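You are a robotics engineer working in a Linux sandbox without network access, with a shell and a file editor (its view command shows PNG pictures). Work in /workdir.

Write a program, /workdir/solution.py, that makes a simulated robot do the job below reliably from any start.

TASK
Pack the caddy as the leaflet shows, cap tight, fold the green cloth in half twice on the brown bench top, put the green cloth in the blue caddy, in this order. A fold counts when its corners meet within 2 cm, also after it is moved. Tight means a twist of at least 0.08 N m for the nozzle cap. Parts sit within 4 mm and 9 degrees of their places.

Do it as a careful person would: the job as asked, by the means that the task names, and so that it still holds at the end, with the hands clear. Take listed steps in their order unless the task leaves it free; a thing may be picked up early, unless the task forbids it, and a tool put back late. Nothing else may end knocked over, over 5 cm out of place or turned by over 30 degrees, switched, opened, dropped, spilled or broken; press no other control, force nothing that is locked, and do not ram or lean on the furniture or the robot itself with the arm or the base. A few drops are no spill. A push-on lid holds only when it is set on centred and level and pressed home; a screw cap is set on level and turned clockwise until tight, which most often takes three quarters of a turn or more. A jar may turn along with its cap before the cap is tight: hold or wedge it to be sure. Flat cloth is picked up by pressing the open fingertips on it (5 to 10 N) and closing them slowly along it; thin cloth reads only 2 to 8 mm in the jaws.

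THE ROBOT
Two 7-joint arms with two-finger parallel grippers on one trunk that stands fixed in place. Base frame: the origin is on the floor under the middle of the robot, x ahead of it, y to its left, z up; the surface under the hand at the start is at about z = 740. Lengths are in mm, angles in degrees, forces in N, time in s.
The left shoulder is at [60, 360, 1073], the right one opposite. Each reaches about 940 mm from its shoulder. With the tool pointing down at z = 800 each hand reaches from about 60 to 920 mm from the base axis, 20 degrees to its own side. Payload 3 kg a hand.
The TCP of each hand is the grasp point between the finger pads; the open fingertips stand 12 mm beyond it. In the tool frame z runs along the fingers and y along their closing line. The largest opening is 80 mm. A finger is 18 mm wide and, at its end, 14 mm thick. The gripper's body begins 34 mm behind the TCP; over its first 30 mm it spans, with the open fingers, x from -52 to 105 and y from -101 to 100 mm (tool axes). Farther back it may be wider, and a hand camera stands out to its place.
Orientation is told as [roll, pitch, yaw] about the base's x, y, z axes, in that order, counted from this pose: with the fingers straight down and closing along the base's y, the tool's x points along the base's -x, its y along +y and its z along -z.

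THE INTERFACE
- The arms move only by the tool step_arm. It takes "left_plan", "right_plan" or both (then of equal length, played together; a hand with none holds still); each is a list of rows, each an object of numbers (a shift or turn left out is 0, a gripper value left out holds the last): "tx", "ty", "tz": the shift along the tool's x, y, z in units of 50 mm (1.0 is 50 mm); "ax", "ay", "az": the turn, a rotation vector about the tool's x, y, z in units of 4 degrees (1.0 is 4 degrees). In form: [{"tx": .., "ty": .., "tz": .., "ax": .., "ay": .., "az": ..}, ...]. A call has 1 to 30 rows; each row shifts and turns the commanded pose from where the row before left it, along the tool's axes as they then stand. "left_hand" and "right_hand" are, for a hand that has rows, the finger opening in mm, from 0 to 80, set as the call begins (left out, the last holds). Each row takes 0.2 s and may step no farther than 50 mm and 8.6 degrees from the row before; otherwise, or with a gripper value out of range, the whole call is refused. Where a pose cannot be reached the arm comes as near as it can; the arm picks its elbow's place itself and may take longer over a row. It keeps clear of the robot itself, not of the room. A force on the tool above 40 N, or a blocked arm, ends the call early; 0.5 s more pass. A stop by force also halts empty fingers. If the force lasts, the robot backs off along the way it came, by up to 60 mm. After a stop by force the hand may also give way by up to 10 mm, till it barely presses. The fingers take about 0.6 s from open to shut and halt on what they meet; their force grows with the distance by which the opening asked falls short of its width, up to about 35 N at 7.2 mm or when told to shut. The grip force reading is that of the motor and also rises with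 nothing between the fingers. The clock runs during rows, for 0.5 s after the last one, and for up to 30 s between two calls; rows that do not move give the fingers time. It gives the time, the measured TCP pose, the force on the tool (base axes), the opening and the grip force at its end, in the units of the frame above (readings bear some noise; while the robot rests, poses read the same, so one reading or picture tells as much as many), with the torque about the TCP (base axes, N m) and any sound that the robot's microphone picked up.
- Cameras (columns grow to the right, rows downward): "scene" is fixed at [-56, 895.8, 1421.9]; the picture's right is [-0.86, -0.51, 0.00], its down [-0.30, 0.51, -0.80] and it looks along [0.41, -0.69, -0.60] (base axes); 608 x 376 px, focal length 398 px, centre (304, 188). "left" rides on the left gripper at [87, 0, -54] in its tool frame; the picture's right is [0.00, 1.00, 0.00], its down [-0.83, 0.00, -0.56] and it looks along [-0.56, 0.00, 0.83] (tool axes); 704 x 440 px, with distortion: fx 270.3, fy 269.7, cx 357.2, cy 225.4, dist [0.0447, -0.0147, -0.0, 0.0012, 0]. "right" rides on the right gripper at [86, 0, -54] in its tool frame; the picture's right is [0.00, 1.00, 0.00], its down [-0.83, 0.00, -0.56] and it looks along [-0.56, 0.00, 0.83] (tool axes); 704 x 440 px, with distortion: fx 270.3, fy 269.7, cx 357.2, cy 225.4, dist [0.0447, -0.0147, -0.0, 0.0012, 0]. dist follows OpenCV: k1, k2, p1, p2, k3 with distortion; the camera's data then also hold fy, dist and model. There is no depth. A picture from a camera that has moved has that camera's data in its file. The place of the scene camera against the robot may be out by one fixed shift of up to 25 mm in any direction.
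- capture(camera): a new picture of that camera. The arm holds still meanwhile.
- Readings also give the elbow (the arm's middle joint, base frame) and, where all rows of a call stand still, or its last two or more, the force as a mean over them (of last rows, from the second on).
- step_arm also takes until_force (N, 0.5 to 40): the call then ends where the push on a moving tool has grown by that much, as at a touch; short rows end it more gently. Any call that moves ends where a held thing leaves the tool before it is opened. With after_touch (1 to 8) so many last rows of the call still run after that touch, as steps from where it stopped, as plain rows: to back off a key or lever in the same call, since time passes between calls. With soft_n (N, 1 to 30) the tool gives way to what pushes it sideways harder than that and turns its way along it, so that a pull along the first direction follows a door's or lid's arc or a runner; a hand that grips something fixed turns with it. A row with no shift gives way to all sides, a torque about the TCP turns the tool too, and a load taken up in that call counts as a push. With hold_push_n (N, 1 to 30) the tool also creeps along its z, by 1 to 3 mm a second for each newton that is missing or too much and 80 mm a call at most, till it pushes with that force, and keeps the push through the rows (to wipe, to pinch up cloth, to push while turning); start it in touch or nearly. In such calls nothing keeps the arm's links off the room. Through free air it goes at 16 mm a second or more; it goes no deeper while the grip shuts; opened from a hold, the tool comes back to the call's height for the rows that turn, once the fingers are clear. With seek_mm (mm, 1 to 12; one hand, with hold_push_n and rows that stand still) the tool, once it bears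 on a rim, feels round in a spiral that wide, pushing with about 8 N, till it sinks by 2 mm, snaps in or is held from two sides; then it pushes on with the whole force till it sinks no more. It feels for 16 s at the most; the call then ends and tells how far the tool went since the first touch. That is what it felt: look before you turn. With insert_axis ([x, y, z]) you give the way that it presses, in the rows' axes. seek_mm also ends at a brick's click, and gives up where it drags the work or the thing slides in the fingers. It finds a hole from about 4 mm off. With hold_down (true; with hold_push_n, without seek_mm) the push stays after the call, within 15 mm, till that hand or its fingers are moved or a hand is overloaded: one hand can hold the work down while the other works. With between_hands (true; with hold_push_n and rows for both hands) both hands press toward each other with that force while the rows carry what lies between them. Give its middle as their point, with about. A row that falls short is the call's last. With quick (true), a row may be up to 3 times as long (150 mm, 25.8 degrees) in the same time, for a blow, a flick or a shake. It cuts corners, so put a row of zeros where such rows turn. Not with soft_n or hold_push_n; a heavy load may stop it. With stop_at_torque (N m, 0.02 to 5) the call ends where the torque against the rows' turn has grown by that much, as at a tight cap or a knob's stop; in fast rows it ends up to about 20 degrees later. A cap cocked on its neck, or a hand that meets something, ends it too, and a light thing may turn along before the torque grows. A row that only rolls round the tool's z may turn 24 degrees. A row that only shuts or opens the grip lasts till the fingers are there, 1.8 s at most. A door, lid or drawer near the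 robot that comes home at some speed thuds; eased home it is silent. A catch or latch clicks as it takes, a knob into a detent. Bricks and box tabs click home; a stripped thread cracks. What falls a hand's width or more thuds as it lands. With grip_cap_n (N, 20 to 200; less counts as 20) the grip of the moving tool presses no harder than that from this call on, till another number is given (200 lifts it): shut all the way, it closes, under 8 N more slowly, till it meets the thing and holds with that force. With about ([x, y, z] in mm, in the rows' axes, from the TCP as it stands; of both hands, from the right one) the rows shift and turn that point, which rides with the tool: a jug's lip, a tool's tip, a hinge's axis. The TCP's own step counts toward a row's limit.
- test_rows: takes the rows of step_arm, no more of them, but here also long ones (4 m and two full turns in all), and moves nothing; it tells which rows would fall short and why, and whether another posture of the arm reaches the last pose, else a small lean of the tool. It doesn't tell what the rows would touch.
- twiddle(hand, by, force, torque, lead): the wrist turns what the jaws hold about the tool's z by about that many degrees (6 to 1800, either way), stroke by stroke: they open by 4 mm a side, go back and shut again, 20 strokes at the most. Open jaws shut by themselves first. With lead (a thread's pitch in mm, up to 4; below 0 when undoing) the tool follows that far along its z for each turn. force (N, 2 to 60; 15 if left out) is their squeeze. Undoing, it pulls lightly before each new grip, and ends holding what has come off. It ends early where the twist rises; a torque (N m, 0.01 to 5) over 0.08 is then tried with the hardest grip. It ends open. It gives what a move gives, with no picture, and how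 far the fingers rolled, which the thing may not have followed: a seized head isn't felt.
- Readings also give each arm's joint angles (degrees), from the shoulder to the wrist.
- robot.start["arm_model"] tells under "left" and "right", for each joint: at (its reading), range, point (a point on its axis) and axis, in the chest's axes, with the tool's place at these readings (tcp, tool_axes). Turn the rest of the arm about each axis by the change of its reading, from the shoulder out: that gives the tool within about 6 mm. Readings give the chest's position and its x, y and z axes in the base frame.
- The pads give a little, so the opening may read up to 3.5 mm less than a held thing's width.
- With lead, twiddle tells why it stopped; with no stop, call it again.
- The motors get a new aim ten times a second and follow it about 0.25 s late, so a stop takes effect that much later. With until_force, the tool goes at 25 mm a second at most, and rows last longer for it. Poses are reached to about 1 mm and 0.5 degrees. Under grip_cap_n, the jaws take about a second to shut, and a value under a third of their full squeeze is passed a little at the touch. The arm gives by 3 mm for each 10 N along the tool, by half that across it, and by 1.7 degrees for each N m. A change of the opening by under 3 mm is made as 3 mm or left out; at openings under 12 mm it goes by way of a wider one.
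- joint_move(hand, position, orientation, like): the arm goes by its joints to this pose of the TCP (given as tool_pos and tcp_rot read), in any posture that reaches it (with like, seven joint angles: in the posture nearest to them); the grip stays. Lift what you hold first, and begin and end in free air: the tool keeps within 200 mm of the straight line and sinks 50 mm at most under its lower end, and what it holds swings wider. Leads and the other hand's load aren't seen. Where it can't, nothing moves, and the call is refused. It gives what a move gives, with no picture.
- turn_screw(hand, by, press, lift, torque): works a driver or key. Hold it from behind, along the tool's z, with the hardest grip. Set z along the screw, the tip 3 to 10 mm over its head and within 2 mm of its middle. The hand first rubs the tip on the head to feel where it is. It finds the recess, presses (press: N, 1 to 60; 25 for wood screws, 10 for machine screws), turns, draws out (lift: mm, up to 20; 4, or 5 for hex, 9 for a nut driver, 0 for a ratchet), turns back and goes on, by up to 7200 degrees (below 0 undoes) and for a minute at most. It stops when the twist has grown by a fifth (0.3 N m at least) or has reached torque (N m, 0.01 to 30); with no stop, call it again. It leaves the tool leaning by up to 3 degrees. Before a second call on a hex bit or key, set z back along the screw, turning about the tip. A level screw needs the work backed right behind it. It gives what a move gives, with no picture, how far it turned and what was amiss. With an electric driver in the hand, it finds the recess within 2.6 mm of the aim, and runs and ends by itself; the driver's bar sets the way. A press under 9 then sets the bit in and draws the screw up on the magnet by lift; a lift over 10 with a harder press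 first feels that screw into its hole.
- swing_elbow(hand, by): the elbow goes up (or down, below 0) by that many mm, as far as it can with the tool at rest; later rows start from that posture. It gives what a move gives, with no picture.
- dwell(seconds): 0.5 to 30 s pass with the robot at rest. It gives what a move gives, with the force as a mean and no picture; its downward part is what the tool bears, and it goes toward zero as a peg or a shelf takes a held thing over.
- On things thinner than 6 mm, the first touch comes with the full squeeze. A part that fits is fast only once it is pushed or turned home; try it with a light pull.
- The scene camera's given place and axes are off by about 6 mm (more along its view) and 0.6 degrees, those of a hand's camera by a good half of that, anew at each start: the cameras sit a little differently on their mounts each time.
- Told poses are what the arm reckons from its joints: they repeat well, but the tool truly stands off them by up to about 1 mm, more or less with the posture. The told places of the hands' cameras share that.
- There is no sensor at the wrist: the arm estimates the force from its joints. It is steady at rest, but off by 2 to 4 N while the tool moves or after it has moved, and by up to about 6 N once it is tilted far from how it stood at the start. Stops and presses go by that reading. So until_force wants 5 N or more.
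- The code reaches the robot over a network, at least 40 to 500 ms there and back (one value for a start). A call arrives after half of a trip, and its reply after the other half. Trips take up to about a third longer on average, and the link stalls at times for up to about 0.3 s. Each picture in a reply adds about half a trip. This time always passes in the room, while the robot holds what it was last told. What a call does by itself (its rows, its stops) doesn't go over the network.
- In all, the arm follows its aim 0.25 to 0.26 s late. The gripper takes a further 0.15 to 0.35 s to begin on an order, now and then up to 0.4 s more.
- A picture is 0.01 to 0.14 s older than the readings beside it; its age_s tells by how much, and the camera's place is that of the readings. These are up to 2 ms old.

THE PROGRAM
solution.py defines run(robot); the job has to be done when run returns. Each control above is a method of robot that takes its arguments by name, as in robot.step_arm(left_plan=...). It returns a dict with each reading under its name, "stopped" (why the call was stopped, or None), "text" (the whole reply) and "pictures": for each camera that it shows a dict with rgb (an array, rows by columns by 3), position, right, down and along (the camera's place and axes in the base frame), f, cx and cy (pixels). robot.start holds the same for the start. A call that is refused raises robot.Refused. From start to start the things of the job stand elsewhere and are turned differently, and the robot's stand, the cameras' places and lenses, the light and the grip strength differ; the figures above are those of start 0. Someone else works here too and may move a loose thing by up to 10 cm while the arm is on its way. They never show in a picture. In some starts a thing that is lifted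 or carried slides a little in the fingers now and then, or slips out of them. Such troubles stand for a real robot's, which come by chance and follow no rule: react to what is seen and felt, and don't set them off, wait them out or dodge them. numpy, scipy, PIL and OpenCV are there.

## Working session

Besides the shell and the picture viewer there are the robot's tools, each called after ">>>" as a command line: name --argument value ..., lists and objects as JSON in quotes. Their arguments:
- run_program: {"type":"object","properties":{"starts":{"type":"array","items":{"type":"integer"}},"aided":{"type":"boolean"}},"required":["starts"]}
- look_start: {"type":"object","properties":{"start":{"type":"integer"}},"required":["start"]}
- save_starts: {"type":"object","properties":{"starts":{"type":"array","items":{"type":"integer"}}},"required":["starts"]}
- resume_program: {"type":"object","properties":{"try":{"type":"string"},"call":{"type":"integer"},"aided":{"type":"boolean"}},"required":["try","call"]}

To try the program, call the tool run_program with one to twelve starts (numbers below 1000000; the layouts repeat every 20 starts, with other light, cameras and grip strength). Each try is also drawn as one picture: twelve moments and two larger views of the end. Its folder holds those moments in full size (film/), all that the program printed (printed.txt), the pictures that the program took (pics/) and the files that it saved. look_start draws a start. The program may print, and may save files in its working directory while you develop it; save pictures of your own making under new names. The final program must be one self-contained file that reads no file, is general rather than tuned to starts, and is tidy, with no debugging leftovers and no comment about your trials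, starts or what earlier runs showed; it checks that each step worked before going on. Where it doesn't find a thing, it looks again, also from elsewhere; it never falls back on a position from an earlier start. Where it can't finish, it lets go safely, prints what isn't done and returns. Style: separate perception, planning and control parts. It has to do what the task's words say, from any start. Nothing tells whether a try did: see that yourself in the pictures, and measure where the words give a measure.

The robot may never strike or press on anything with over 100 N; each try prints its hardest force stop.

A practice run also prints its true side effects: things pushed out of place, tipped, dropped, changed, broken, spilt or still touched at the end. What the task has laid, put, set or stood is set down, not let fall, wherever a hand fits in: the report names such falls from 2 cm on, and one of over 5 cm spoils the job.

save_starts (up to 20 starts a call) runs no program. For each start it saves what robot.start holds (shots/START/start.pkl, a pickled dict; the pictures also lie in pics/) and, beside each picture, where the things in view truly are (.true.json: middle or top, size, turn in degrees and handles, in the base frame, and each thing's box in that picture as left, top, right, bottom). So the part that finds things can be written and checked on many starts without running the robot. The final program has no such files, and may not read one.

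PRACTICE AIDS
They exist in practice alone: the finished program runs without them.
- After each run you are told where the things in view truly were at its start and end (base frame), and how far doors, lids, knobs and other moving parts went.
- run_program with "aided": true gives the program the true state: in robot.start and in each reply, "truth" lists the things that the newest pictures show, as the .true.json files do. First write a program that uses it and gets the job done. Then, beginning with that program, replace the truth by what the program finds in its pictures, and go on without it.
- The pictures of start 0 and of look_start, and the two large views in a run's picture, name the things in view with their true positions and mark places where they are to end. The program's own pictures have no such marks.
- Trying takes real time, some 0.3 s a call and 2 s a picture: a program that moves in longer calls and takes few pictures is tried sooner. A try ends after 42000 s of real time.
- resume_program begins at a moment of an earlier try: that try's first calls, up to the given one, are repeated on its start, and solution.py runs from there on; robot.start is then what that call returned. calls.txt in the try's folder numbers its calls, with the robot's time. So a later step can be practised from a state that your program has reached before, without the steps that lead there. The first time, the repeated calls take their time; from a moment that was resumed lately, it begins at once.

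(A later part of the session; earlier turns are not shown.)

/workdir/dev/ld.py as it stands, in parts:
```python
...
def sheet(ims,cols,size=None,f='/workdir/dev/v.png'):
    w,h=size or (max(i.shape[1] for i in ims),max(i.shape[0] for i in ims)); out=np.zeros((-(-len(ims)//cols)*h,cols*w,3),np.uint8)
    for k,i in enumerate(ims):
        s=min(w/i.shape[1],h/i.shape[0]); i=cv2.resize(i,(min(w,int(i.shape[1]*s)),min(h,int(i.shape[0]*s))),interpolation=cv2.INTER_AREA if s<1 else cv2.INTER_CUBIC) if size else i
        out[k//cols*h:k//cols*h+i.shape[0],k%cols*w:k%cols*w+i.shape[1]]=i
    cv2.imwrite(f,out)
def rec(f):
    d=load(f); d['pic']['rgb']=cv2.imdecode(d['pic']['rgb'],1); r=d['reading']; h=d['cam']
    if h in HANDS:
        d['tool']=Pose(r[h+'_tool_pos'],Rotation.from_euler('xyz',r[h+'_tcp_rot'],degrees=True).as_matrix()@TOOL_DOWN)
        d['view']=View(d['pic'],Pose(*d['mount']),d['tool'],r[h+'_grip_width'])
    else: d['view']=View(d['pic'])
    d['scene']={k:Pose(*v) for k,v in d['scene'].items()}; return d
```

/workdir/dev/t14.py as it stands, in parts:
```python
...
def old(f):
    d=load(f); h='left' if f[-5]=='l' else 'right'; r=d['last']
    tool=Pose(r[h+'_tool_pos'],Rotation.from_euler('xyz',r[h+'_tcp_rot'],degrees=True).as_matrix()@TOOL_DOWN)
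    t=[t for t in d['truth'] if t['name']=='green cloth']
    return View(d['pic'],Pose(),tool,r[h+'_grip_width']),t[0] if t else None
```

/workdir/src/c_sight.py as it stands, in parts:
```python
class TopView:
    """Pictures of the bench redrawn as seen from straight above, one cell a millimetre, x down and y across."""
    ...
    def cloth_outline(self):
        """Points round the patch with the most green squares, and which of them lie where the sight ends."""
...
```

```bash
cd /workdir; cat dev/lib1.py dev/lib2.py dev/lib3.py | head -230; cat dev/t14.py dev/ld.py dev/sub.py
```

```text
import numpy as np, cv2, pickle, os, re, time
from scipy.spatial.transform import Rotation as Rot
np.set_printoptions(precision=1,suppress=True,linewidth=200)
R0=np.diag([-1.,1,-1])
def rot(r,p,y): return Rot.from_euler('xyz',[r,p,y],degrees=True).as_matrix()@R0
def rpy(R): return Rot.from_matrix(R@R0).as_euler('xyz',degrees=True)
def turn(axis,deg): a=np.array(axis,float); return Rot.from_rotvec(a/np.linalg.norm(a)*np.radians(deg)).as_matrix()
def unit(v): v=np.array(v,float); return v/np.linalg.norm(v)
UP=np.array([0,0,1.])
H=('left','right')
def start_no():
    m=re.search(r'start(\d+)',os.getcwd()); return int(m.group(1)) if m else -1
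class Bot:
    strict=True
    def __init__(s,robot):
        s.r=robot; s.last=robot.start; s.cmd={h:s.pose(h) for h in H}; s.t0=time.time()
    def pose(s,h): return np.array(s.last[h+'_tool_pos'],float), rot(*s.last[h+'_tcp_rot'])
    def rows(s,ways,step=45,turn=8):
        cur={h:s.cmd[h] for h in ways}; out={h:[] for h in ways}
        for k in range(len(next(iter(ways.values())))):
            n=1; rv={}
            for h in ways:
                p,R=cur[h]; q,Q=ways[h][k]; rv[h]=Rot.from_matrix(R.T@Q).as_rotvec()
                n=int(max(n,np.ceil(np.linalg.norm(q-p)/step),np.ceil(np.degrees(np.linalg.norm(rv[h]))/turn)))
            for h in ways:
                p,R=cur[h]; q,Q=ways[h][k]; d=(q-p)/n; dR=Rot.from_rotvec(rv[h]/n).as_matrix()
                for i in range(n):
                    t=R.T@d/50; a=np.degrees(rv[h]/n)/4
                    out[h].append(dict(zip(('tx','ty','tz','ax','ay','az'),map(float,[*t,*a])))); R=R@dR
                cur[h]=(np.array(q,float),Q)
        return out,cur
    def move(s,ways,step=45,turn=8,grip=None,rest=0,**kw):
        rows,cur=s.rows(ways,step,turn)
        for h in rows: rows[h]+=[{}]*rest
        for i in range(0,len(next(iter(rows.values()))),30):
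            a={h+'_plan':rows[h][i:i+30] for h in rows}
            if grip is not None: a.update({h+'_hand':grip for h in rows})
            s.last=s.r.step_arm(**a,**kw)
            if s.last['stopped']: break
        for h in rows:
            p=s.pose(h); err=p[0]-cur[h][0]
            s.cmd[h]=p if s.last['stopped'] or 'hold_push_n' in kw or np.linalg.norm(err)>4 else cur[h]
            s.show(h,err)
        if s.last['stopped']: print('   STOP',s.last['stopped'][:150])
        ex=[l for l in s.last['text'].split('\n') if not re.match(r'(left_|right_|time|chest|stopped|left joints|right joints)',l)]
        ex=[l for l in ex if not l.startswith('stops so far')]
        if ex: print('   TXT',ex)
        if s.strict and ('out of reach' in s.last['text'] or (s.last['stopped'] and 'as much as was asked' not in s.last['stopped'] and 'stop_at_torque' not in kw)): raise SystemExit
        return s.last
    def go(s,h,p,R=None,**kw): return s.move({h:[(np.array(p,float),s.cmd[h][1] if R is None else R)]},**kw)
    def shift(s,hs,d,**kw): return s.move({h:[(s.cmd[h][0]+d,s.cmd[h][1])] for h in hs},**kw)
    def grip(s,hs,w,n=1,**kw): return s.move({h:[s.cmd[h]]*n for h in hs},grip=w,**kw)
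    def sync(s,r):
        s.last=r; s.cmd={h:s.pose(h) for h in H}
        print('   TXT',[l for l in r['text'].split('\n') if not re.match(r'(left_|right_|time|chest|left joints|right joints)',l)])
    def show(s,h,err=None):
        l=s.last
        print('t',l['time'],'(%d)'%(time.time()-s.t0),h[0],l[h+'_tool_pos'],l[h+'_tcp_rot'],'e',err,'F',l[h+'_ft_force'],'w',l[h+'_grip_width'],l[h+'_finger_force'],'q',np.round(l[h+'_joint angles']).astype(int))
    def snap(s,cam,name):
        r=s.r.capture(camera=cam)
        pic=r['pictures'][cam]
        pickle.dump(dict(pic=pic,truth=r.get('truth'),last={k:v for k,v in s.last.items() if k!='pictures'}),open(name+'.pkl','wb'))
        cv2.imwrite(name+'.png',pic['rgb'][...,::-1]); return r
def find(truth,name):
    if isinstance(truth,dict): truth=truth.get('things',truth)
    return [t for t in truth if t['name']==name]
CAM=np.array([[0,1,0],[-.8285,0,-.56],[-.56,0,.8285]]).T
def look_at(cam,target):
    cam=np.array(cam,float); a=unit(np.array(target,float)-cam)
    r=unit(np.cross(UP,a)); d=np.cross(a,r)
    u,_,v=np.linalg.svd(np.array([r,d,a]).T@CAM.T); R=u@v
    return cam-R@np.array([87,0,-54.]),R
def cloth(r,tag=''):
    t=find(r['truth'],'green cloth')
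    if not t: return None
    t=t[0]; c=np.array(t['own_corners'])
    print('CLOTH',tag,c.astype(int).tolist(),'top',t['top_z'],'open',t['lies_open'],'outline',np.array(t['corners'])[:,:2].astype(int).tolist())
    return c
_log=open('log.txt','a',buffering=1)
import builtins
def print(*a,**k): builtins.print(*a,file=_log,**k)
def press(b,hs,F):
    """press the open fingertips on the cloth in small steps"""
    f0={h:np.array(b.last[h+'_ft_force']) for h in hs}; t0={h:np.array(b.last[h+'_wrist_torque']) for h in hs}
    for i in range(10):
        f={h:b.last[h+'_ft_force'][2]-f0[h][2] for h in hs}
        print('   press',{h:(round(f[h],1),np.round(np.array(b.last[h+'_wrist_torque'])-t0[h],2).tolist(),round(b.cmd[h][0][2],1)) for h in hs})
        if all(f[h]>F-1.5 for h in hs): break
        b.move({h:[(b.cmd[h][0]-UP*(0 if f[h]>F-1.5 else np.clip((F-f[h])/7,0.4,1.2)),b.cmd[h][1])] for h in hs},rest=1)
def tool(yaw,tilt=0,roll=0):
    """tilt about the closing line (positive: leans toward its camera's side); roll: lean toward tool +y"""
    R=rot(0,0,yaw); R=turn(R[:,1],-tilt)@R; return turn(R[:,0],roll)@R
def yaw_to(b,h,p,yaw,tilt=0):
    y0,t0=b.yaw[h],b.tilt[h]; p0=b.cmd[h][0]; b.yaw[h]=yaw; b.tilt[h]=tilt
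    return [(p0+(p-p0)*k/6,tool(y0+(yaw-y0)*k/6,t0+(tilt-t0)*k/6)) for k in range(1,7)]
def fly(b,h,p,yaw=None,tilt=None,**kw):
    return b.move({h:yaw_to(b,h,np.array(p,float),b.yaw[h] if yaw is None else yaw,b.tilt[h] if tilt is None else tilt)},**kw)
def touch(b,hs):
    for h in hs: b.go(h,b.cmd[h][0]-UP*25,step=1.5,until_force=5)
def pinch(b,spots,tag,op=40,F=7,z0=762,shut=0,**kw):
    hs=list(spots)
    b.move({h:yaw_to(b,h,np.array([*spots[h][0][:2],850.]),*spots[h][1:]) for h in hs},grip=op)
    b.move({h:[(np.array([*spots[h][0][:2],z]),b.cmd[h][1]) for z in (z0+20,z0)] for h in hs})
    touch(b,hs)
    b.grip(hs,shut,n=4,hold_push_n=F,**kw)
    print('PINCH',tag,[b.last[h+'_grip_width'] for h in hs])
    for k in range(2):
        bad=[h for h in hs if b.last[h+'_grip_width']<1]
        if not bad: break
        b.snap(bad[0],tag+'miss%d'%k); b.shift(bad,UP*12); b.grip(bad,op+10,n=2); touch(b,bad); b.grip(bad,shut,n=4,hold_push_n=F,**kw)
        print('PINCH again',[b.last[h+'_grip_width'] for h in hs])
def pair(b,poses,**kw):
    d=b.cmd['left'][0]-b.cmd['right'][0]; W=np.linalg.norm(d[:2]); a0=np.degrees(np.arctan2(d[1],d[0]))
    p0=b.cmd['right'][0]; ways={h:[] for h in H}; R={h:b.cmd[h][1] for h in H}; ap=a0
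    for p,a in poses:
        p=np.array(p,float); n=int(max(1,np.ceil(abs(a-ap)/5)))
        for k in range(1,n+1):
            q=p0+(p-p0)*k/n; ak=ap+(a-ap)*k/n; T=turn(UP,ak-a0)
            ways['right'].append((q,T@R['right'])); ways['left'].append((q+turn(UP,ak)@[W,0,0],T@R['left']))
        p0,ap=p,a
    for h in H: b.yaw[h]+=ap-a0
    b.move(ways,**kw)
def heading(b):
    d=b.cmd['left'][0]-b.cmd['right'][0]; return np.degrees(np.arctan2(d[1],d[0]))
def dirv(a): return np.array([np.cos(np.radians(a)),np.sin(np.radians(a)),0])
def ang(v): return np.degrees(np.arctan2(v[1],v[0]))
def mirror(P,Q):
    P=np.array(P)[:,:2]; Q=np.array(Q)[:,:2]; o=(P.mean(0)+Q.mean(0))/2
    zp=(P-o)@[1,1j]; zq=(Q-o)@[1,1j]; a=np.angle((zp*zq).sum())/2; n=np.array([-np.sin(a),np.cos(a),0])
    return np.array([*o,741]),n*np.sign(n[:2]@(Q-P).mean(0))
def spread(c): return round(np.linalg.norm(c[:,None]-c[None],axis=2).max(),1)
def see(b,tag,cams=('right',)):
    for c in cams: r=b.snap(c,tag+c[0])
    b.truth=r['truth']; return cloth(r,tag)
def state(b,tag):
    t=find(b.last['truth'],'green cloth')
    if not t: print('ST',tag,'unseen'); return
    c=np.array(t[0]['own_corners']); print('ST',tag,c.astype(int).tolist(),'spread',spread(c),'w',[b.last[h+'_grip_width'] for h in H]); return c
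def adopt(b):
    """yaw and tilt of the hands as they stand"""
    b.yaw={};b.tilt={}
    for h in H:
        R=b.cmd[h][1]; y=ang(R[:,1])-90; p=b.cmd[h][0]; az=ang(p-[60,360 if h=='left' else -360,0]); mid=az+(-45 if h=='left' else 45)
        b.yaw[h]=(y-mid+180)%360-180+mid; b.tilt[h]=np.degrees(np.arcsin(-R[2,0]))
def lay(b,hs,out,L,end,lean=8,zend=25,floor=740,drag=10,step=20):
    """hanging cloth of length L below the TCP; the first hand ends at end"""
    end=np.array([*end[:2],0.]); ax=np.cross(UP,out); start=end-out*(L-15+drag)
    off={h:(b.cmd[h][0]-b.cmd[hs[0]][0])*[1,1,0] for h in hs}; R={h:b.cmd[h][1] for h in hs}
    pts=[(-25,L+22,0),(15,L-8,0),(L*.5+drag/2,L*.5+8,lean/2),(L-42+drag,zend+22,lean),(L-15+drag,zend,lean)]
    b.move({h:[(start+out*s+UP*(floor+z)+off[h],turn(ax,t)@R[h]) for s,z,t in pts] for h in hs},step=step)
    return R
def letgo(b,hs,out,R,op=60):
    b.grip(hs,op,n=2)
    b.move({h:[(b.cmd[h][0]+out*5+UP*30,b.cmd[h][1]),(b.cmd[h][0]+out*5+UP*110,R[h])] for h in hs})
def edge_pose(psi,p,s):
    z=dirv(psi)*np.cos(np.radians(p))-UP*np.sin(np.radians(p)); y=s*(dirv(psi)*np.sin(np.radians(p))+UP*np.cos(np.radians(p)))
    return np.array([np.cross(y,z),y,z]).T
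def outline(b):
    t=find(b.last['truth'],'green cloth')[0]; return np.array(t['corners'])
def lean(yaw,x=0,y=0):
    """tool at this yaw whose wrist leans toward +x and +y by these angles"""
    return turn([0,1,0],x)@turn([-1,0,0],y)@rot(0,0,yaw)
def P(*a): return np.array(a,float)
def posture(b,h,p,R,d=0):
    """joint move to the pose, with the arm's plane turned by d from the wrist's bearing"""
    a=b.arm[h]; p=np.array(p,float); az=ang(p-210*R[:,2]-a.point[0]); q0=np.array(b.last[h+'_joint angles']); best=None
    for q5 in (0,80,-80):
        for q7 in (-140,-50,50):
            q=a.ik(p,R,[az+d,20,-d,125,q5,45,q7],free=range(1,7))
            if q is None: continue
            c=abs(q[2]+d)+abs(q[4])*.3-np.minimum(q-a.lo,a.hi-q).min()
            if best is None or c<best[0]: best=c,q
    q=best[1]; r=b.r.joint_move(hand=h,position=p.tolist(),orientation=rpy(R).tolist(),like=q.tolist())
    b.last=r; b.cmd[h]=b.pose(h); print('like',q.round().astype(int)); b.show(h,b.cmd[h][0]-p)
def drag(b,s,yaw,e,T=0,op=60,h='right'):
    b.move({h:[(P(s[0],s[1],830),tool(yaw)),(P(s[0],s[1],768),tool(yaw))]},grip=op)
    touch(b,[h]); z=b.cmd[h][0][2]
    b.move({h:[b.cmd[h]]*2+[(P(*(s+(e-s)*k/4)[:2],z),tool(yaw+T*k/4)) for k in range(1,5)]},step=14,hold_push_n=6)
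    b.shift([h],UP*80)
def clamp(b,K,edge,tag,z=749,deep=15,roll=45):
    R=lean(-5,0,-roll); x=edge-16
    b.move({'right':[(P(x,K-50,830),R),(P(x,K-50,z-5),R)]},grip=72)
    see(b,tag+'0')
    b.move({'right':[(P(x,K+deep,z-5),R),(P(x,K+deep,z),R)]},step=20); b.grip(['right'],0,n=4)
    print('CLAMP',b.last['right_grip_width']); return see(b,tag+'1')
SG={'right':1,'left':-1}
LAY=[(420,-60),(570,-110),(570,-110),(520,-110),(470,-160),(520,-160),(520,-60),(470,-210),(520,-110),(520,-210),(570,-210),(570,-210),(470,-110),(570,-160),(620,-160),(570,-60),(470,-110),(520,-210),(470,-110),(520,-160)]
def slerp(R,Q,t): return R@Rot.from_rotvec(Rot.from_matrix(R.T@Q).as_rotvec()*t).as_matrix()
def flat(v): return np.array(v,float)*[1,1,0]
def unroll(c,edge):
    c=np.array(c,float); 
    if c[2]<738: c[0]=edge-np.hypot(edge-c[0],741-c[2])
    return flat(c)
def settle(b,h,p,R,seed,d=None):
    a=b.arm[h]; seed=list(seed)
    if d is not None: seed[0]=ang(p-210*R[:,2]-a.point[0])+d; seed[2]=-d
    q=a.ik(p,R,seed,free=range(0 if d is None else 1,7),n=200)
    b.last=b.r.joint_move(hand=h,position=p.tolist(),orientation=rpy(R).tolist(),like=q.tolist()); b.cmd[h]=b.pose(h); print('like',q.round().astype(int)); b.show(h,b.cmd[h][0]-p)
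def slide(b,s,e,T,via=None):
    v=flat(s)-[60,-360,0]; r=np.linalg.norm(v); az=ang(v); t=float(np.clip((r-750)*.35,0,32)); y0=az+(180 if T<-45 else 0)
    if t==0: y0=-T
    R=lambda k: tool(y0+T*k,(-t if T<-45 else min(t,20))*max(0,1-k*1.5))
    if np.linalg.norm(flat(b.cmd['right'][0]-s))>80 or abs(T)>45: posture(b,'right',P(s[0],s[1],850),R(0),-15)
    b.move({'right':[(P(s[0],s[1],800),R(0)),(P(s[0],s[1],766),R(0))]},grip=72)
    touch(b,['right']); z=b.cmd['right'][0][2]; m=e if via is None else via
    b.move({'right':[b.cmd['right']]*2+[(P(*(s+(m-s)*k/6)[:2],z),R(k/6)) for k in range(1,7)]+([] if via is None else [(P(e[0],e[1],z),R(1))])},step=16,hold_push_n=6)
    b.shift(['right'],UP*80)
def to_edge(b,get,edge,yl,tag,over=28,tries=2):
    for k in range(tries+1):
        r,l=get(); W=np.linalg.norm(l-r); T=(90-ang(l-r)+180)%360-180; u=unit(l-r)
        print('EDGE',tag,r-[edge,0,0],l-[edge,yl,0],round(T,1))
        if max(abs(r[0]-edge+over),abs(l[0]-edge+over))<7 and abs(l[1]-yl)<25: return
        if k==tries: return
        if abs(l[1]-yl)<20 and abs(T)<10: yl=l[1]
        inw=np.cross(u,UP); ins=over+(22 if abs(T)<45 else 40); a=W/2 if edge>260 else 55; e=P(edge-over+ins,yl-W+a,0)
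        slide(b,r+u*a+inw*ins,e,T,e+[70,0,0] if abs(T)>45 else None); see(b,tag+str(k))
def clamp2(b,r,l,edge,tag,z=747,deep=22,p=20):
    y={'right':r[1],'left':l[1]}; R={h:edge_pose(82*SG[h],p,SG[h]) for h in H}; x=edge-16
    settle(b,'right',P(max(x,330),y['right']-70,870),R['right'],[42,20,5,135,130,40,-69],0)
    settle(b,'left',P(max(x,380),max(y['left']+70,480),880),R['left'],[38,6,-75,151,50,66,-67])
    b.move({h:[(P(x,y[h]-SG[h]*50,842),R[h]),(P(x,y[h]-SG[h]*40,z),R[h])] for h in H},grip=72)
    b.move({h:[(P(x,y[h]+SG[h]*deep,z),R[h])] for h in H},step=20); see(b,tag+'0',H); b.grip(H,0,n=4)
    print('CLAMP',[b.last[h+'_grip_width'] for h in H]); see(b,tag+'1',H)
    return R
def peel(b,R,R1,spread=0):
    p0={h:b.cmd[h][0] for h in H}
    b.move({h:[(p0[h]+[dx,-SG[h]*spread*k,dz],slerp(R[h],R1[h],k)) for dx,dz,k in [(0,82,0),(30,102,.5),(70,112,1),(105,115,1)]] for h in H},step=20)
exec(open('/workdir/dev/ld.py').read())
def old(f):
    d=load(f); h='left' if f[-5]=='l' else 'right'; r=d['last']
    tool=Pose(r[h+'_tool_pos'],Rotation.from_euler('xyz',r[h+'_tcp_rot'],degrees=True).as_matrix()@TOOL_DOWN)
    t=[t for t in d['truth'] if t['name']=='green cloth']
    return View(d['pic'],Pose(),tool,r[h+'_grip_width']),t[0] if t else None
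import glob,pickle,os,sys,time
for _f in sorted(glob.glob('/workdir/src/[a-y]_*.py')): exec(compile(open(_f).read(),_f,'exec'))
np.set_printoptions(precision=2,suppress=True,linewidth=200)
def load(f): return pickle.load(open(f,'rb'))
def draw(view,items,scale=3,crop=True,pad=15):
    im=cv2.resize(view.rgb[...,::-1].clip(0,255).astype(np.uint8),None,fx=scale,fy=scale,interpolation=cv2.INTER_CUBIC); allp=[]
    for shape,pose in items:
        e=shape.visible_edges(pose.inverse()@view.pose.p); P=pose@e.points; P=P[view.shows(P)] if len(P) else P
        if not len(P): continue
        px=view.pixels(P); allp.append(px)
        for u in (px+.5)*scale-.5: cv2.circle(im,tuple(int(round(a*8)) for a in u),8,(0,255,0),-1,cv2.LINE_AA,3)
    if crop and allp:
        a=np.vstack(allp); lo=np.maximum(a.min(0)-pad,0)*scale; hi=(a.max(0)+pad)*scale; im=im[int(lo[1]):int(hi[1]),int(lo[0]):int(hi[0])]
    return im
def sheet(ims,cols,size=None,f='/workdir/dev/v.png'):
    w,h=size or (max(i.shape[1] for i in ims),max(i.shape[0] for i in ims)); out=np.zeros((-(-len(ims)//cols)*h,cols*w,3),np.uint8)
    for k,i in enumerate(ims):
        s=min(w/i.shape[1],h/i.shape[0]); i=cv2.resize(i,(min(w,int(i.shape[1]*s)),min(h,int(i.shape[0]*s))),interpolation=cv2.INTER_AREA if s<1 else cv2.INTER_CUBIC) if size else i
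        out[k//cols*h:k//cols*h+i.shape[0],k%cols*w:k%cols*w+i.shape[1]]=i
    cv2.imwrite(f,out)
def rec(f):
    d=load(f); d['pic']['rgb']=cv2.imdecode(d['pic']['rgb'],1); r=d['reading']; h=d['cam']
    if h in HANDS:
        d['tool']=Pose(r[h+'_tool_pos'],Rotation.from_euler('xyz',r[h+'_tcp_rot'],degrees=True).as_matrix()@TOOL_DOWN)
        d['view']=View(d['pic'],Pose(*d['mount']),d['tool'],r[h+'_grip_width'])
    else: d['view']=View(d['pic'])
    d['scene']={k:Pose(*v) for k,v in d['scene'].items()}; return d
def sub(f,a,b):
    s=open(f).read(); assert s.count(a)==1,(f,a[:60],s.count(a)); open(f,'w').write(s.replace(a,b))
A,B,C,D,E,F,G,Z=['/workdir/src/%s.py'%n for n in('a_geometry','b_models','c_perception','d_planning','e_control','f_packing','g_folding','z_run')]
def between(f,a,b,new):
    s=open(f).read(); i=s.index(a); j=s.index(b,i) if b else len(s); open(f,'w').write(s[:i]+new+s[j:])
```

```bash
cd /workdir; sed -n 1,110p src/c_perception.py; grep -n "def \|^class " src/c_perception.py | sed -n 14,80p
```

```text
# ======================================================================================
# Perception
# ======================================================================================

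BENCH_CHROMA = (0.21, 0.13)
COLOURS = {"red": ((0.7, 0.02), (1.7, 0.35), 0.15), "orange": ((0.57, 0.68), (0.74, 1.0), 0.08),
           "yellow": ((0.25, 0.85), (0.37, 1.8), 0.12), "wood": ((0.13, 0.21), (0.5, 0.75), 0.05),
           "white": ((-0.02, -0.02), (0.13, 0.16), 0.04), "bench": ((-0.04, -0.05), (0.4, 0.3), 0.045)}


class View:
    """A picture from a hand's camera, and the bodies (shape, pose) that block part of it."""

    def __init__(self, picture, mount, tool, opening):
        self.rgb, self.tool = picture["rgb"].astype(np.float32), tool
        self.told = Pose(picture["position"], np.array([picture[k] for k in ("right", "down", "along")]).T)
        self.pose = self.told @ mount
        self.focal = vec(picture["f"], picture.get("fy", picture["f"]))
        self.centre = vec(picture["cx"], picture["cy"]) - 0.5
        self.lens = np.array(picture.get("dist", np.zeros(5)), float)
        self.blockers, self.maps = [(finger_shape(round(opening)), tool)], {}
        levels = np.log(cv2.GaussianBlur(self.rgb, (0, 0), 0.8) + 6)
        self.chroma = levels[..., :2] - levels[..., 1:]

    def mounted(self, mount):
        view = copy.copy(self)
        view.pose = self.told @ mount
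        return view

    def among(self, bodies, fingers=True):
        view = copy.copy(self)
        view.blockers = self.blockers * fingers + list(bodies)
        return view

    def pixels(self, points, pose=None):
        local = (pose or self.pose).inverse() @ points
        depth = np.maximum(local[..., 2], 1e-3)
        x, y = (np.clip(local[..., k] / depth, -1.6, 1.6) for k in (0, 1))
        k1, k2, p1, p2, k3 = self.lens
        r = x * x + y * y
        gain = 1 + r * (k1 + r * (k2 + r * k3))
        bent = [x * gain + 2 * p1 * x * y + p2 * (r + 2 * x * x), y * gain + 2 * p2 * x * y + p1 * (r + 2 * y * y)]
        return np.stack(bent, -1) * self.focal + self.centre

    def on_level(self, pixels, z):
        """Where the sight lines of the pixels meet the height z."""
        pixels = np.asarray(pixels, float)
        plain = cv2.undistortPoints(((pixels - self.centre) / self.focal).reshape(-1, 1, 2), np.eye(3), self.lens)
        rays = np.c_[plain[:, 0], np.ones(len(plain))] @ self.pose.R.T
        points = self.pose.p + rays * ((z - self.pose.p[2]) / np.minimum(rays[:, 2:], -1e-3))
        return points.reshape(pixels.shape[:-1] + (3,))

    def within(self, pixels, margin=3):
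        return ((pixels >= margin) & (pixels <= np.array(self.rgb.shape[1::-1]) - 1 - margin)).all(-1)

    def sample(self, pixels, image=None):
        """Values of the picture, or of a map of it, at a table of pixels."""
        image = self.rgb if image is None else image
        return cv2.remap(image, pixels.astype(np.float32), None, cv2.INTER_LINEAR, borderMode=cv2.BORDER_REPLICATE)

    def tint(self, colour):
        """A map of how well the pixels agree with a colour."""
        if colour not in self.maps:
            start, end, width = map(np.float32, COLOURS[colour])
            offset, span = self.chroma - start, end - start
            offset -= np.clip(offset @ span / (span @ span), 0, 1)[..., None] * span
            self.maps[colour] = np.exp(-(offset ** 2).sum(2) / (2 * width ** 2))
        return self.maps[colour]

    def edge_map(self, radius):
        """For eight directions, maps of where a lone edge of that direction lies within the radius."""
        if radius not in self.maps:
            levels = np.log(cv2.GaussianBlur(self.rgb, (0, 0), 0.9) + 20)
            gx, gy = (cv2.Sobel(levels, cv2.CV_32F, *order) / 8 for order in ((1, 0), (0, 1)))
            across = np.array([norm(gy * np.cos(a) - gx * np.sin(a), axis=2) for a in np.arange(8) * np.pi / 8])
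            edges = np.clip(across / 0.05 - 0.4, 0, 1) * (across > 0.9 * across.max(0))
            disc = cv2.getStructuringElement(cv2.MORPH_ELLIPSE, (2 * radius + 1,) * 2)
            edges = np.array([cv2.GaussianBlur(cv2.dilate(np.float32(e), disc), (0, 0), radius) for e in edges])
            self.maps[radius] = np.float16(edges - edges.mean(0))
        return self.maps[radius]

    def shows(self, points):
        seen = self.within(self.pixels(points))
        for shape, pose in self.blockers:
            if seen.any():
                into = pose.inverse()
                seen[seen] = ~shape.hides(into @ points[seen], into @ self.pose.p, depth=-1)
        return seen


Match = namedtuple("Match", "points targets normals weights found")


def match_edges(view, shape, pose, reach):
    """For each visible edge sample of the shape, the likeliest edge in the picture within reach pixels."""
    edges = shape.visible_edges(pose.inverse() @ view.pose.p)
    seen = view.shows(pose @ edges.points)
    points, tangents, weights = edges.points[seen], edges.tangents[seen], edges.weights[seen]
    if not len(points):
        return Match(points, np.zeros((0, 2)), np.zeros((0, 2)), weights, weights)
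    spots = view.pixels(pose @ points)
    along = view.pixels(pose @ (points + tangents)) - spots
    weights = weights * np.minimum(norm(along, axis=1), 1)
    along = unit(along)
    normals = along[:, ::-1] * [1, -1]
    offsets = np.arange(-reach - 1.5, reach + 1.6, 0.5)
    lines = spots[:, None] + offsets[:, None] * normals[:, None]
    colours = np.mean([view.sample(lines + along[:, None] * k) for k in (-1.5, -0.5, 0.5, 1.5)], axis=0)
    slope = norm(colours[:, 4:] + colours[:, 3:-1] - colours[:, 1:-3] - colours[:, :-4], axis=2) / 2
126:def fit(sights, spread, reaches, mounted=None):
133:    def residuals(x):
154:def best_fit(results):
159:def shifted(pose, x):
164:def slid(pose, x):
173:def refine(views, shape, pose, reaches=(5, 3, 2, 2), spread=RESTING):
179:def refine_grasp(view, part, grasp, earlier):
181:    def attempt(down, start):
182:        def held(x):
194:def calibrate(views, caddy, bodies=()):
196:    def attempt(views, mount, pose, spread, reaches):
197:        def mounted(x):
212:class Scene:
217:    def __init__(self):
221:    def bodies(self, *without):
224:    def clouds(self, *without):
229:    def seat(self, name):
234:    def seated(self, name):
240:    def shift_caddy(self, pose):
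246:    def slots(self, part):
255:    def freedom(self, name, pose):
261:    def refit(self, name, view, shift=0, reaches=(5, 3, 2, 2), spread=None):
267:def blobs(mask, count):
274:def find_caddy(view):
288:def balance(views, caddy):
299:def grid(xs, ys, step):
304:def chunks(points, size=1500):
308:def tinted(views, colour, points):
318:def outlined(views, shape, R, places, radius):
336:def search(views, shape, rest, spots, yaws, radius=1, most=6):
356:class Finder:
359:    def __init__(self, scene, views):
363:    def spots(self, step, room):
373:    def best(self, name, guesses, reaches=(5, 3, 2, 2), spread=None):
384:    def fixture(self, name):
393:    def part(self, name):
412:    def enter(self, name, pose, quality, least):
417:    def clutter(self):
```

```bash
cd /workdir; sed -n 192,298p src/c_perception.py; sed -n 417,431p src/c_perception.py; OMP_NUM_THREADS=1 timeout 550 python3 /tmp/a.py
```

```text
def calibrate(views, caddy, bodies=()):
    """The true seat of the views' camera on its mount, the caddy's pose, and how well they fit the pictures."""
    def attempt(views, mount, pose, spread, reaches):
        def mounted(x):
            return mount @ Pose(x[:3], rotation(x[3:6]))

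        sights = [(view.among([], fingers=False), FingerMarks(), lambda x, view=view: view.tool) for view in views]
        sights += [(view.among(bodies), CADDY, lambda x: shifted(pose, x[6:])) for view in views if pose]
        x, quality = fit(sights, spread, reaches, mounted)
        return mounted(x), pose and shifted(pose, x[6:]), quality

    mount = best_fit(attempt(views[:2], Pose(shift), None, (4, 4, 6, 0.01, 0.01, 0.01), (8, 5, 3, 2))
                     for shift in itertools.product((-6, -2, 2, 6), (-6, -2, 2, 6), (-7, 0, 7)))[0]
    spread = (1.5, 1.5, 1.5, 0.4, 0.4, 0.4, 5, 5, 0.5, 0.02, 0.02, 2)
    return best_fit(attempt(views, mount, caddy + shift, spread, (6, 4, 3, 2, 2, 2))
                    for shift in grid((-5, 6), (-5, 6), 5))


class Scene:
    """Where the things are, as last seen."""

    SHAPES = {"caddy": CADDY, "rack": RACK, "leaflet": LEAFLET, **{name: part.shape for name, part in PARTS.items()}}

    def __init__(self):
        self.poses = {}
        self.clutter = np.zeros((0, 3))

    def bodies(self, *without):
        return [(self.SHAPES[name], pose) for name, pose in self.poses.items() if name not in without]

    def clouds(self, *without):
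        """Points on all that stands above the bench and the caddy's floor."""
        return [pose @ shape.points[(shape is not CADDY) | (np.abs(shape.points[:, 2] - FLOOR) > 0.1)]
                for shape, pose in self.bodies(*without)] + [self.clutter]

    def seat(self, name):
        if name == "cap":
            return (self.poses["bottle"] if self.seated("bottle") else self.seat("bottle")) + UP * CAP_SEAT
        return self.poses["caddy"] @ Pose((SOCKETS[name], INSERT_Y, FLOOR))

    def seated(self, name):
        if name not in self.poses or (name == "cap" and not self.seated("bottle")):
            return False
        offsets = [self.seat(name).inverse() @ self.poses[name] @ twin for twin in PARTS[name].twins]
        return any(norm(offset.p) < 3.5 and norm(rotation_vector(offset.R)) < 8.5 for offset in offsets)

    def shift_caddy(self, pose):
        """Gives the caddy a new pose, along with the parts that sit in it."""
        shift = pose @ self.poses["caddy"].inverse()
        for name in ["caddy", *filter(self.seated, PARTS)]:
            self.poses[name] = shift @ self.poses[name]

    def slots(self, part):
        """The sockets and slots that the part may stand in."""
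        slots = [self.seat(name) for name in PARTS if PARTS[name] is part]
        if part is CAP:
            slots += [slots[0] + UP * CAP_LOOSE * share for share in (0.5, 1)]
        if "rack" in self.poses:
            slots += [self.poses["rack"] @ Pose((x, 0, RACK_FLOOR)) for kind, x in RACK_SLOTS if kind is part]
        return slots

    def freedom(self, name, pose):
        """How the thing can be off from the pose."""
        if name in PARTS and any(norm(slot.p - pose.p) < 4 for slot in self.slots(PARTS[name])):
            return SLOTTED
        return RESTING if np.abs(pose.R[2]).max() > 0.998 else LEANING

    def refit(self, name, view, shift=0, reaches=(5, 3, 2, 2), spread=None):
        pose = self.poses[name] + shift
        return refine([view.among(self.bodies(name))], self.SHAPES[name], pose, reaches,
                      spread or self.freedom(name, pose))


def blobs(mask, count):
    """The pixels of the largest connected patches of a mask."""
    _, labels, stats, _ = cv2.connectedComponentsWithStats(mask.astype(np.uint8), connectivity=4)
    order = np.argsort(-stats[1:, cv2.CC_STAT_AREA])[:count] + 1
    return [np.argwhere(labels == k)[:, ::-1] for k in order]


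def find_caddy(view):
    """The caddy's pose, by its blue floor, and how well it fits the picture."""
    guesses = []
    for pixels in blobs((view.chroma.sum(2) < -0.33) & (view.chroma[..., 1] < -0.1), 3):
        outline = view.on_level(cv2.convexHull(pixels)[:, 0], BENCH + WALL_TOP)
        (x, y), size, angle = cv2.minAreaRect(outline[:, :2].astype(np.float32))
        if min(size) > 100 and max(size) < 330:
            for yaw in angle + np.arange(4) * 90:
                guess = Pose((x, y, BENCH), turn(UP, yaw)) @ Pose(-flat(COMPARTMENT))
                guesses.append(refine([view], CADDY, guess, (12, 8, 5, 3, 2), LOOSE))
    pose, quality = best_fit(guesses)
    return pose and Pose(flat(pose.p) + UP * BENCH, turn(UP, heading(pose.R[:, 0]))), quality


def balance(views, caddy):
    """Takes the colour cast out of the views, by the bench around the caddy."""
    spots = caddy @ grid((-170, 250), (-200, 200), 10)
    spots = spots[CADDY.distance(caddy.inverse() @ spots) > 15]
    samples = [view.sample(view.pixels(spots[view.among([(CADDY, caddy)]).shows(spots)])[None], view.chroma)[0]
               for view in views]
    cast = np.float32(np.median(np.vstack(samples), axis=0) - BENCH_CHROMA)
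    for view in views:
        view.chroma, view.maps = view.chroma - cast, {}


    def clutter(self):
        """Points, up to the caddy's height, where something unknown may stand beside the caddy."""
        levels = np.arange(6, WALL_TOP + 1, 6)
        points = self.scene.poses["caddy"] @ (grid((-170, 450), (-480, -150), 4) + levels[:, None, None] * UP)
        bare, odd = False, 0
        for view in self.views:
            unknown = np.ones(view.rgb.shape[:2], np.uint8)
            for shape, pose in view.blockers + self.scene.bodies():
                for solid in shape.solids:
                    cv2.fillConvexPoly(unknown, cv2.convexHull(np.int32(view.pixels(pose @ solid.corners))), 0)
            pixels = view.pixels(points)
            seen = view.within(pixels) & (view.sample(pixels, cv2.erode(unknown, np.ones((7, 7)))) > 0)
            bench = view.sample(pixels, view.tint("bench")) > 0.4
            bare, odd = bare | (seen & bench), odd + (seen & ~bench)
        return points[~bare & (odd >= 2)]
036_start200/v007.pkl cut 21 [411. 332.] 0.96 [[2, -18], [1, -8], [12, -15], [8, -5]] [ -4. -49.] 0.4s
036_start200/v008.pkl cut 104 [403. 328.] 0.97 [[23, -5], [7, 1], [17, -2], [14, 5]] [45. 20.] 0.3s
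036_start201/v007.pkl cut 412 [403. 297.] 0.98 [[2, -3], [7, -16], [3, -6]] the bench's edge is not to be seen 0.2s
036_start201/v008.pkl cut 321 [381. 321.] 0.98 [[14, -2], [3, -4], [2, -3]] the bench's edge is not to be seen 0.2s
036_start202/v007.pkl cut 114 [402. 317.] 0.98 [[1, -2], [1, -14], [1, -3], [2, -1]] [  0. -87.] 0.3s
036_start202/v008.pkl cut 188 [394. 323.] 0.97 [[18, -3], [2, 0], [1, -3], [2, -2]] [ 51. 260.] 0.2s
036_start203/v007.pkl cut 148 [403. 308.] 0.99 [[2, 1], [3, 2], [2, -3]] the bench's edge is not to be seen 0.2s
036_start203/v008.pkl cut 81 [395. 321.] 0.98 [[2, -2], [19, -1], [2, -3], [3, -3]] [ 42. 260.] 0.3s
032_start112/br.pkl cut 204 [268. 199.] 0.95 [[1, -3]]  0.3s
032_start112/d1l.pkl cut 203 [189. 163.] 0.88 [[5, -9]]  0.2s
032_start149/bl.pkl cut 199 [272. 197.] 0.97 [[4, -1]]  0.2s
032_start149/d1r.pkl cut 129 [178.  98.] 1.02 [[-7, 23]]  0.2s
032_start34/bl.pkl cut 199 [237. 196.] 0.96 [[14, 6]]  0.2s
032_start34/d1l.pkl cut 232 [183. 158.] 0.95 [[6, -8]]  0.2s
032_start34/el.pkl cut 0 [214. 173.] 0.86 [[-5, 5]]  0.2s
032_start34/g2l.pkl cut 130 [186. 165.] 0.92 []  0.2s
032_start49/bl.pkl cut 167 [272. 159.] 0.97 []  0.2s
032_start49/d1r.pkl cut 324 [214. 177.] 0.89 [[2, 3]]  0.2s
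032_start49/er.pkl cut 0 [201. 179.] 0.91 [[-2, 5]]  0.2s
032_start5/bl.pkl cut 164 [330. 159.] 0.95 [[-22, -2]]  0.2s
032_start5/d1r.pkl cut 269 [211. 171.] 0.85 [[5, -5]]  0.2s
032_start5/er.pkl cut 0 [211. 176.] 0.85 [[-15, 16]]  0.2s
032_start5/g2l.pkl cut 150 [203. 137.] 0.92 []  0.2s
032_start7/bl.pkl cut 164 [270. 155.] 0.96 []  0.2s
```

View /workdir/start0/pics/000_scene.png

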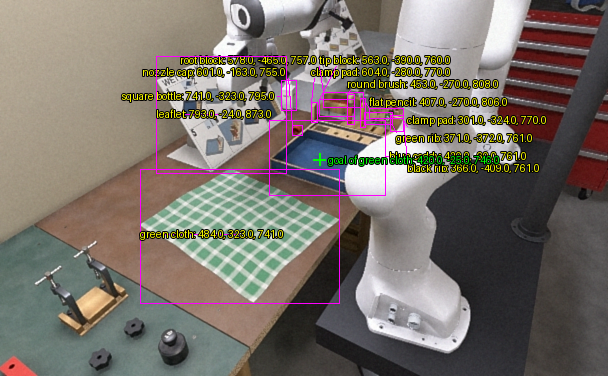

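View /workdir/dev/v.png

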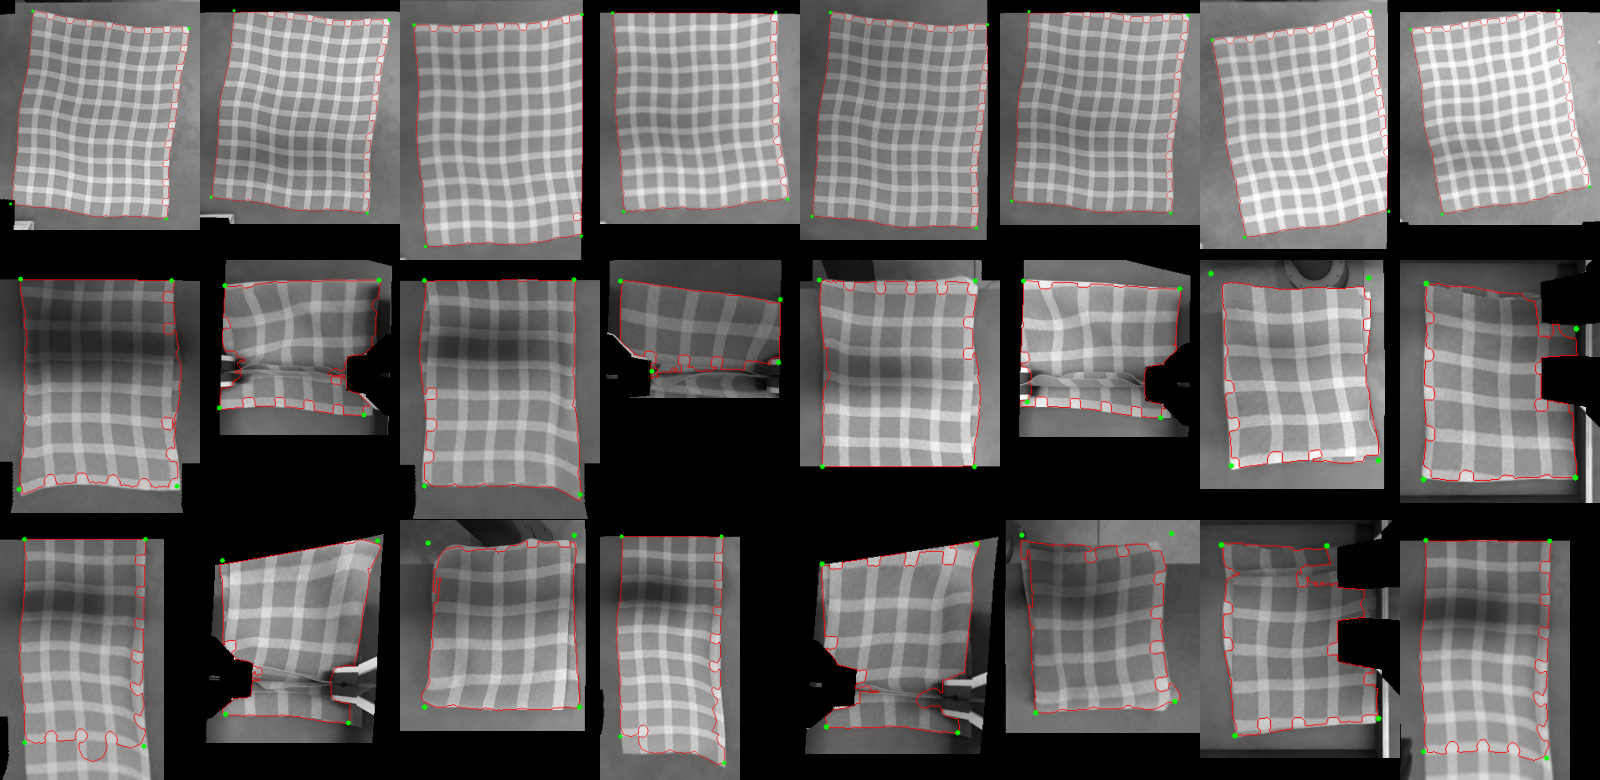

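```bash
cd /workdir; cp /tmp/a.py dev/t15.py; cat > /tmp/c.py <<'E'
exec(open('/workdir/dev/t14.py').read())
ims=[]
def show(v,t):
    T=TopView([v]); own=np.array(t['own_corners']); o,_=T.cloth_outline(); q=np.int32(o-T.ORIGIN); lo=np.maximum(q.min(0)-45,0); hi=q.max(0)+45
    cr=lambda a:a[lo[0]:hi[0],lo[1]:hi[1]]
    for a,l,h in ((T.redness,-.5,.4),(T.yellowness,-.1,.5),(T.brightness,0,255)):
        ims.append(cv2.applyColorMap(np.uint8(np.clip((cr(a)-l)/(h-l),0,1)*255),cv2.COLORMAP_TURBO))
for f in ['runs/036_start200/v007.pkl','runs/036_start203/v008.pkl']:
    d=rec(f); show(d['view'],[t for t in d['truth'] if t['name']=='green cloth'][0])
for f in ['5/bl','34/el','49/er','5/er','49/d1r','5/g2l']: show(*old('runs/032_start%s.pkl'%f))
sheet(ims,6,(250,280))
E
OMP_NUM_THREADS=1 python3 /tmp/c.py
```

```text
(no output)
```

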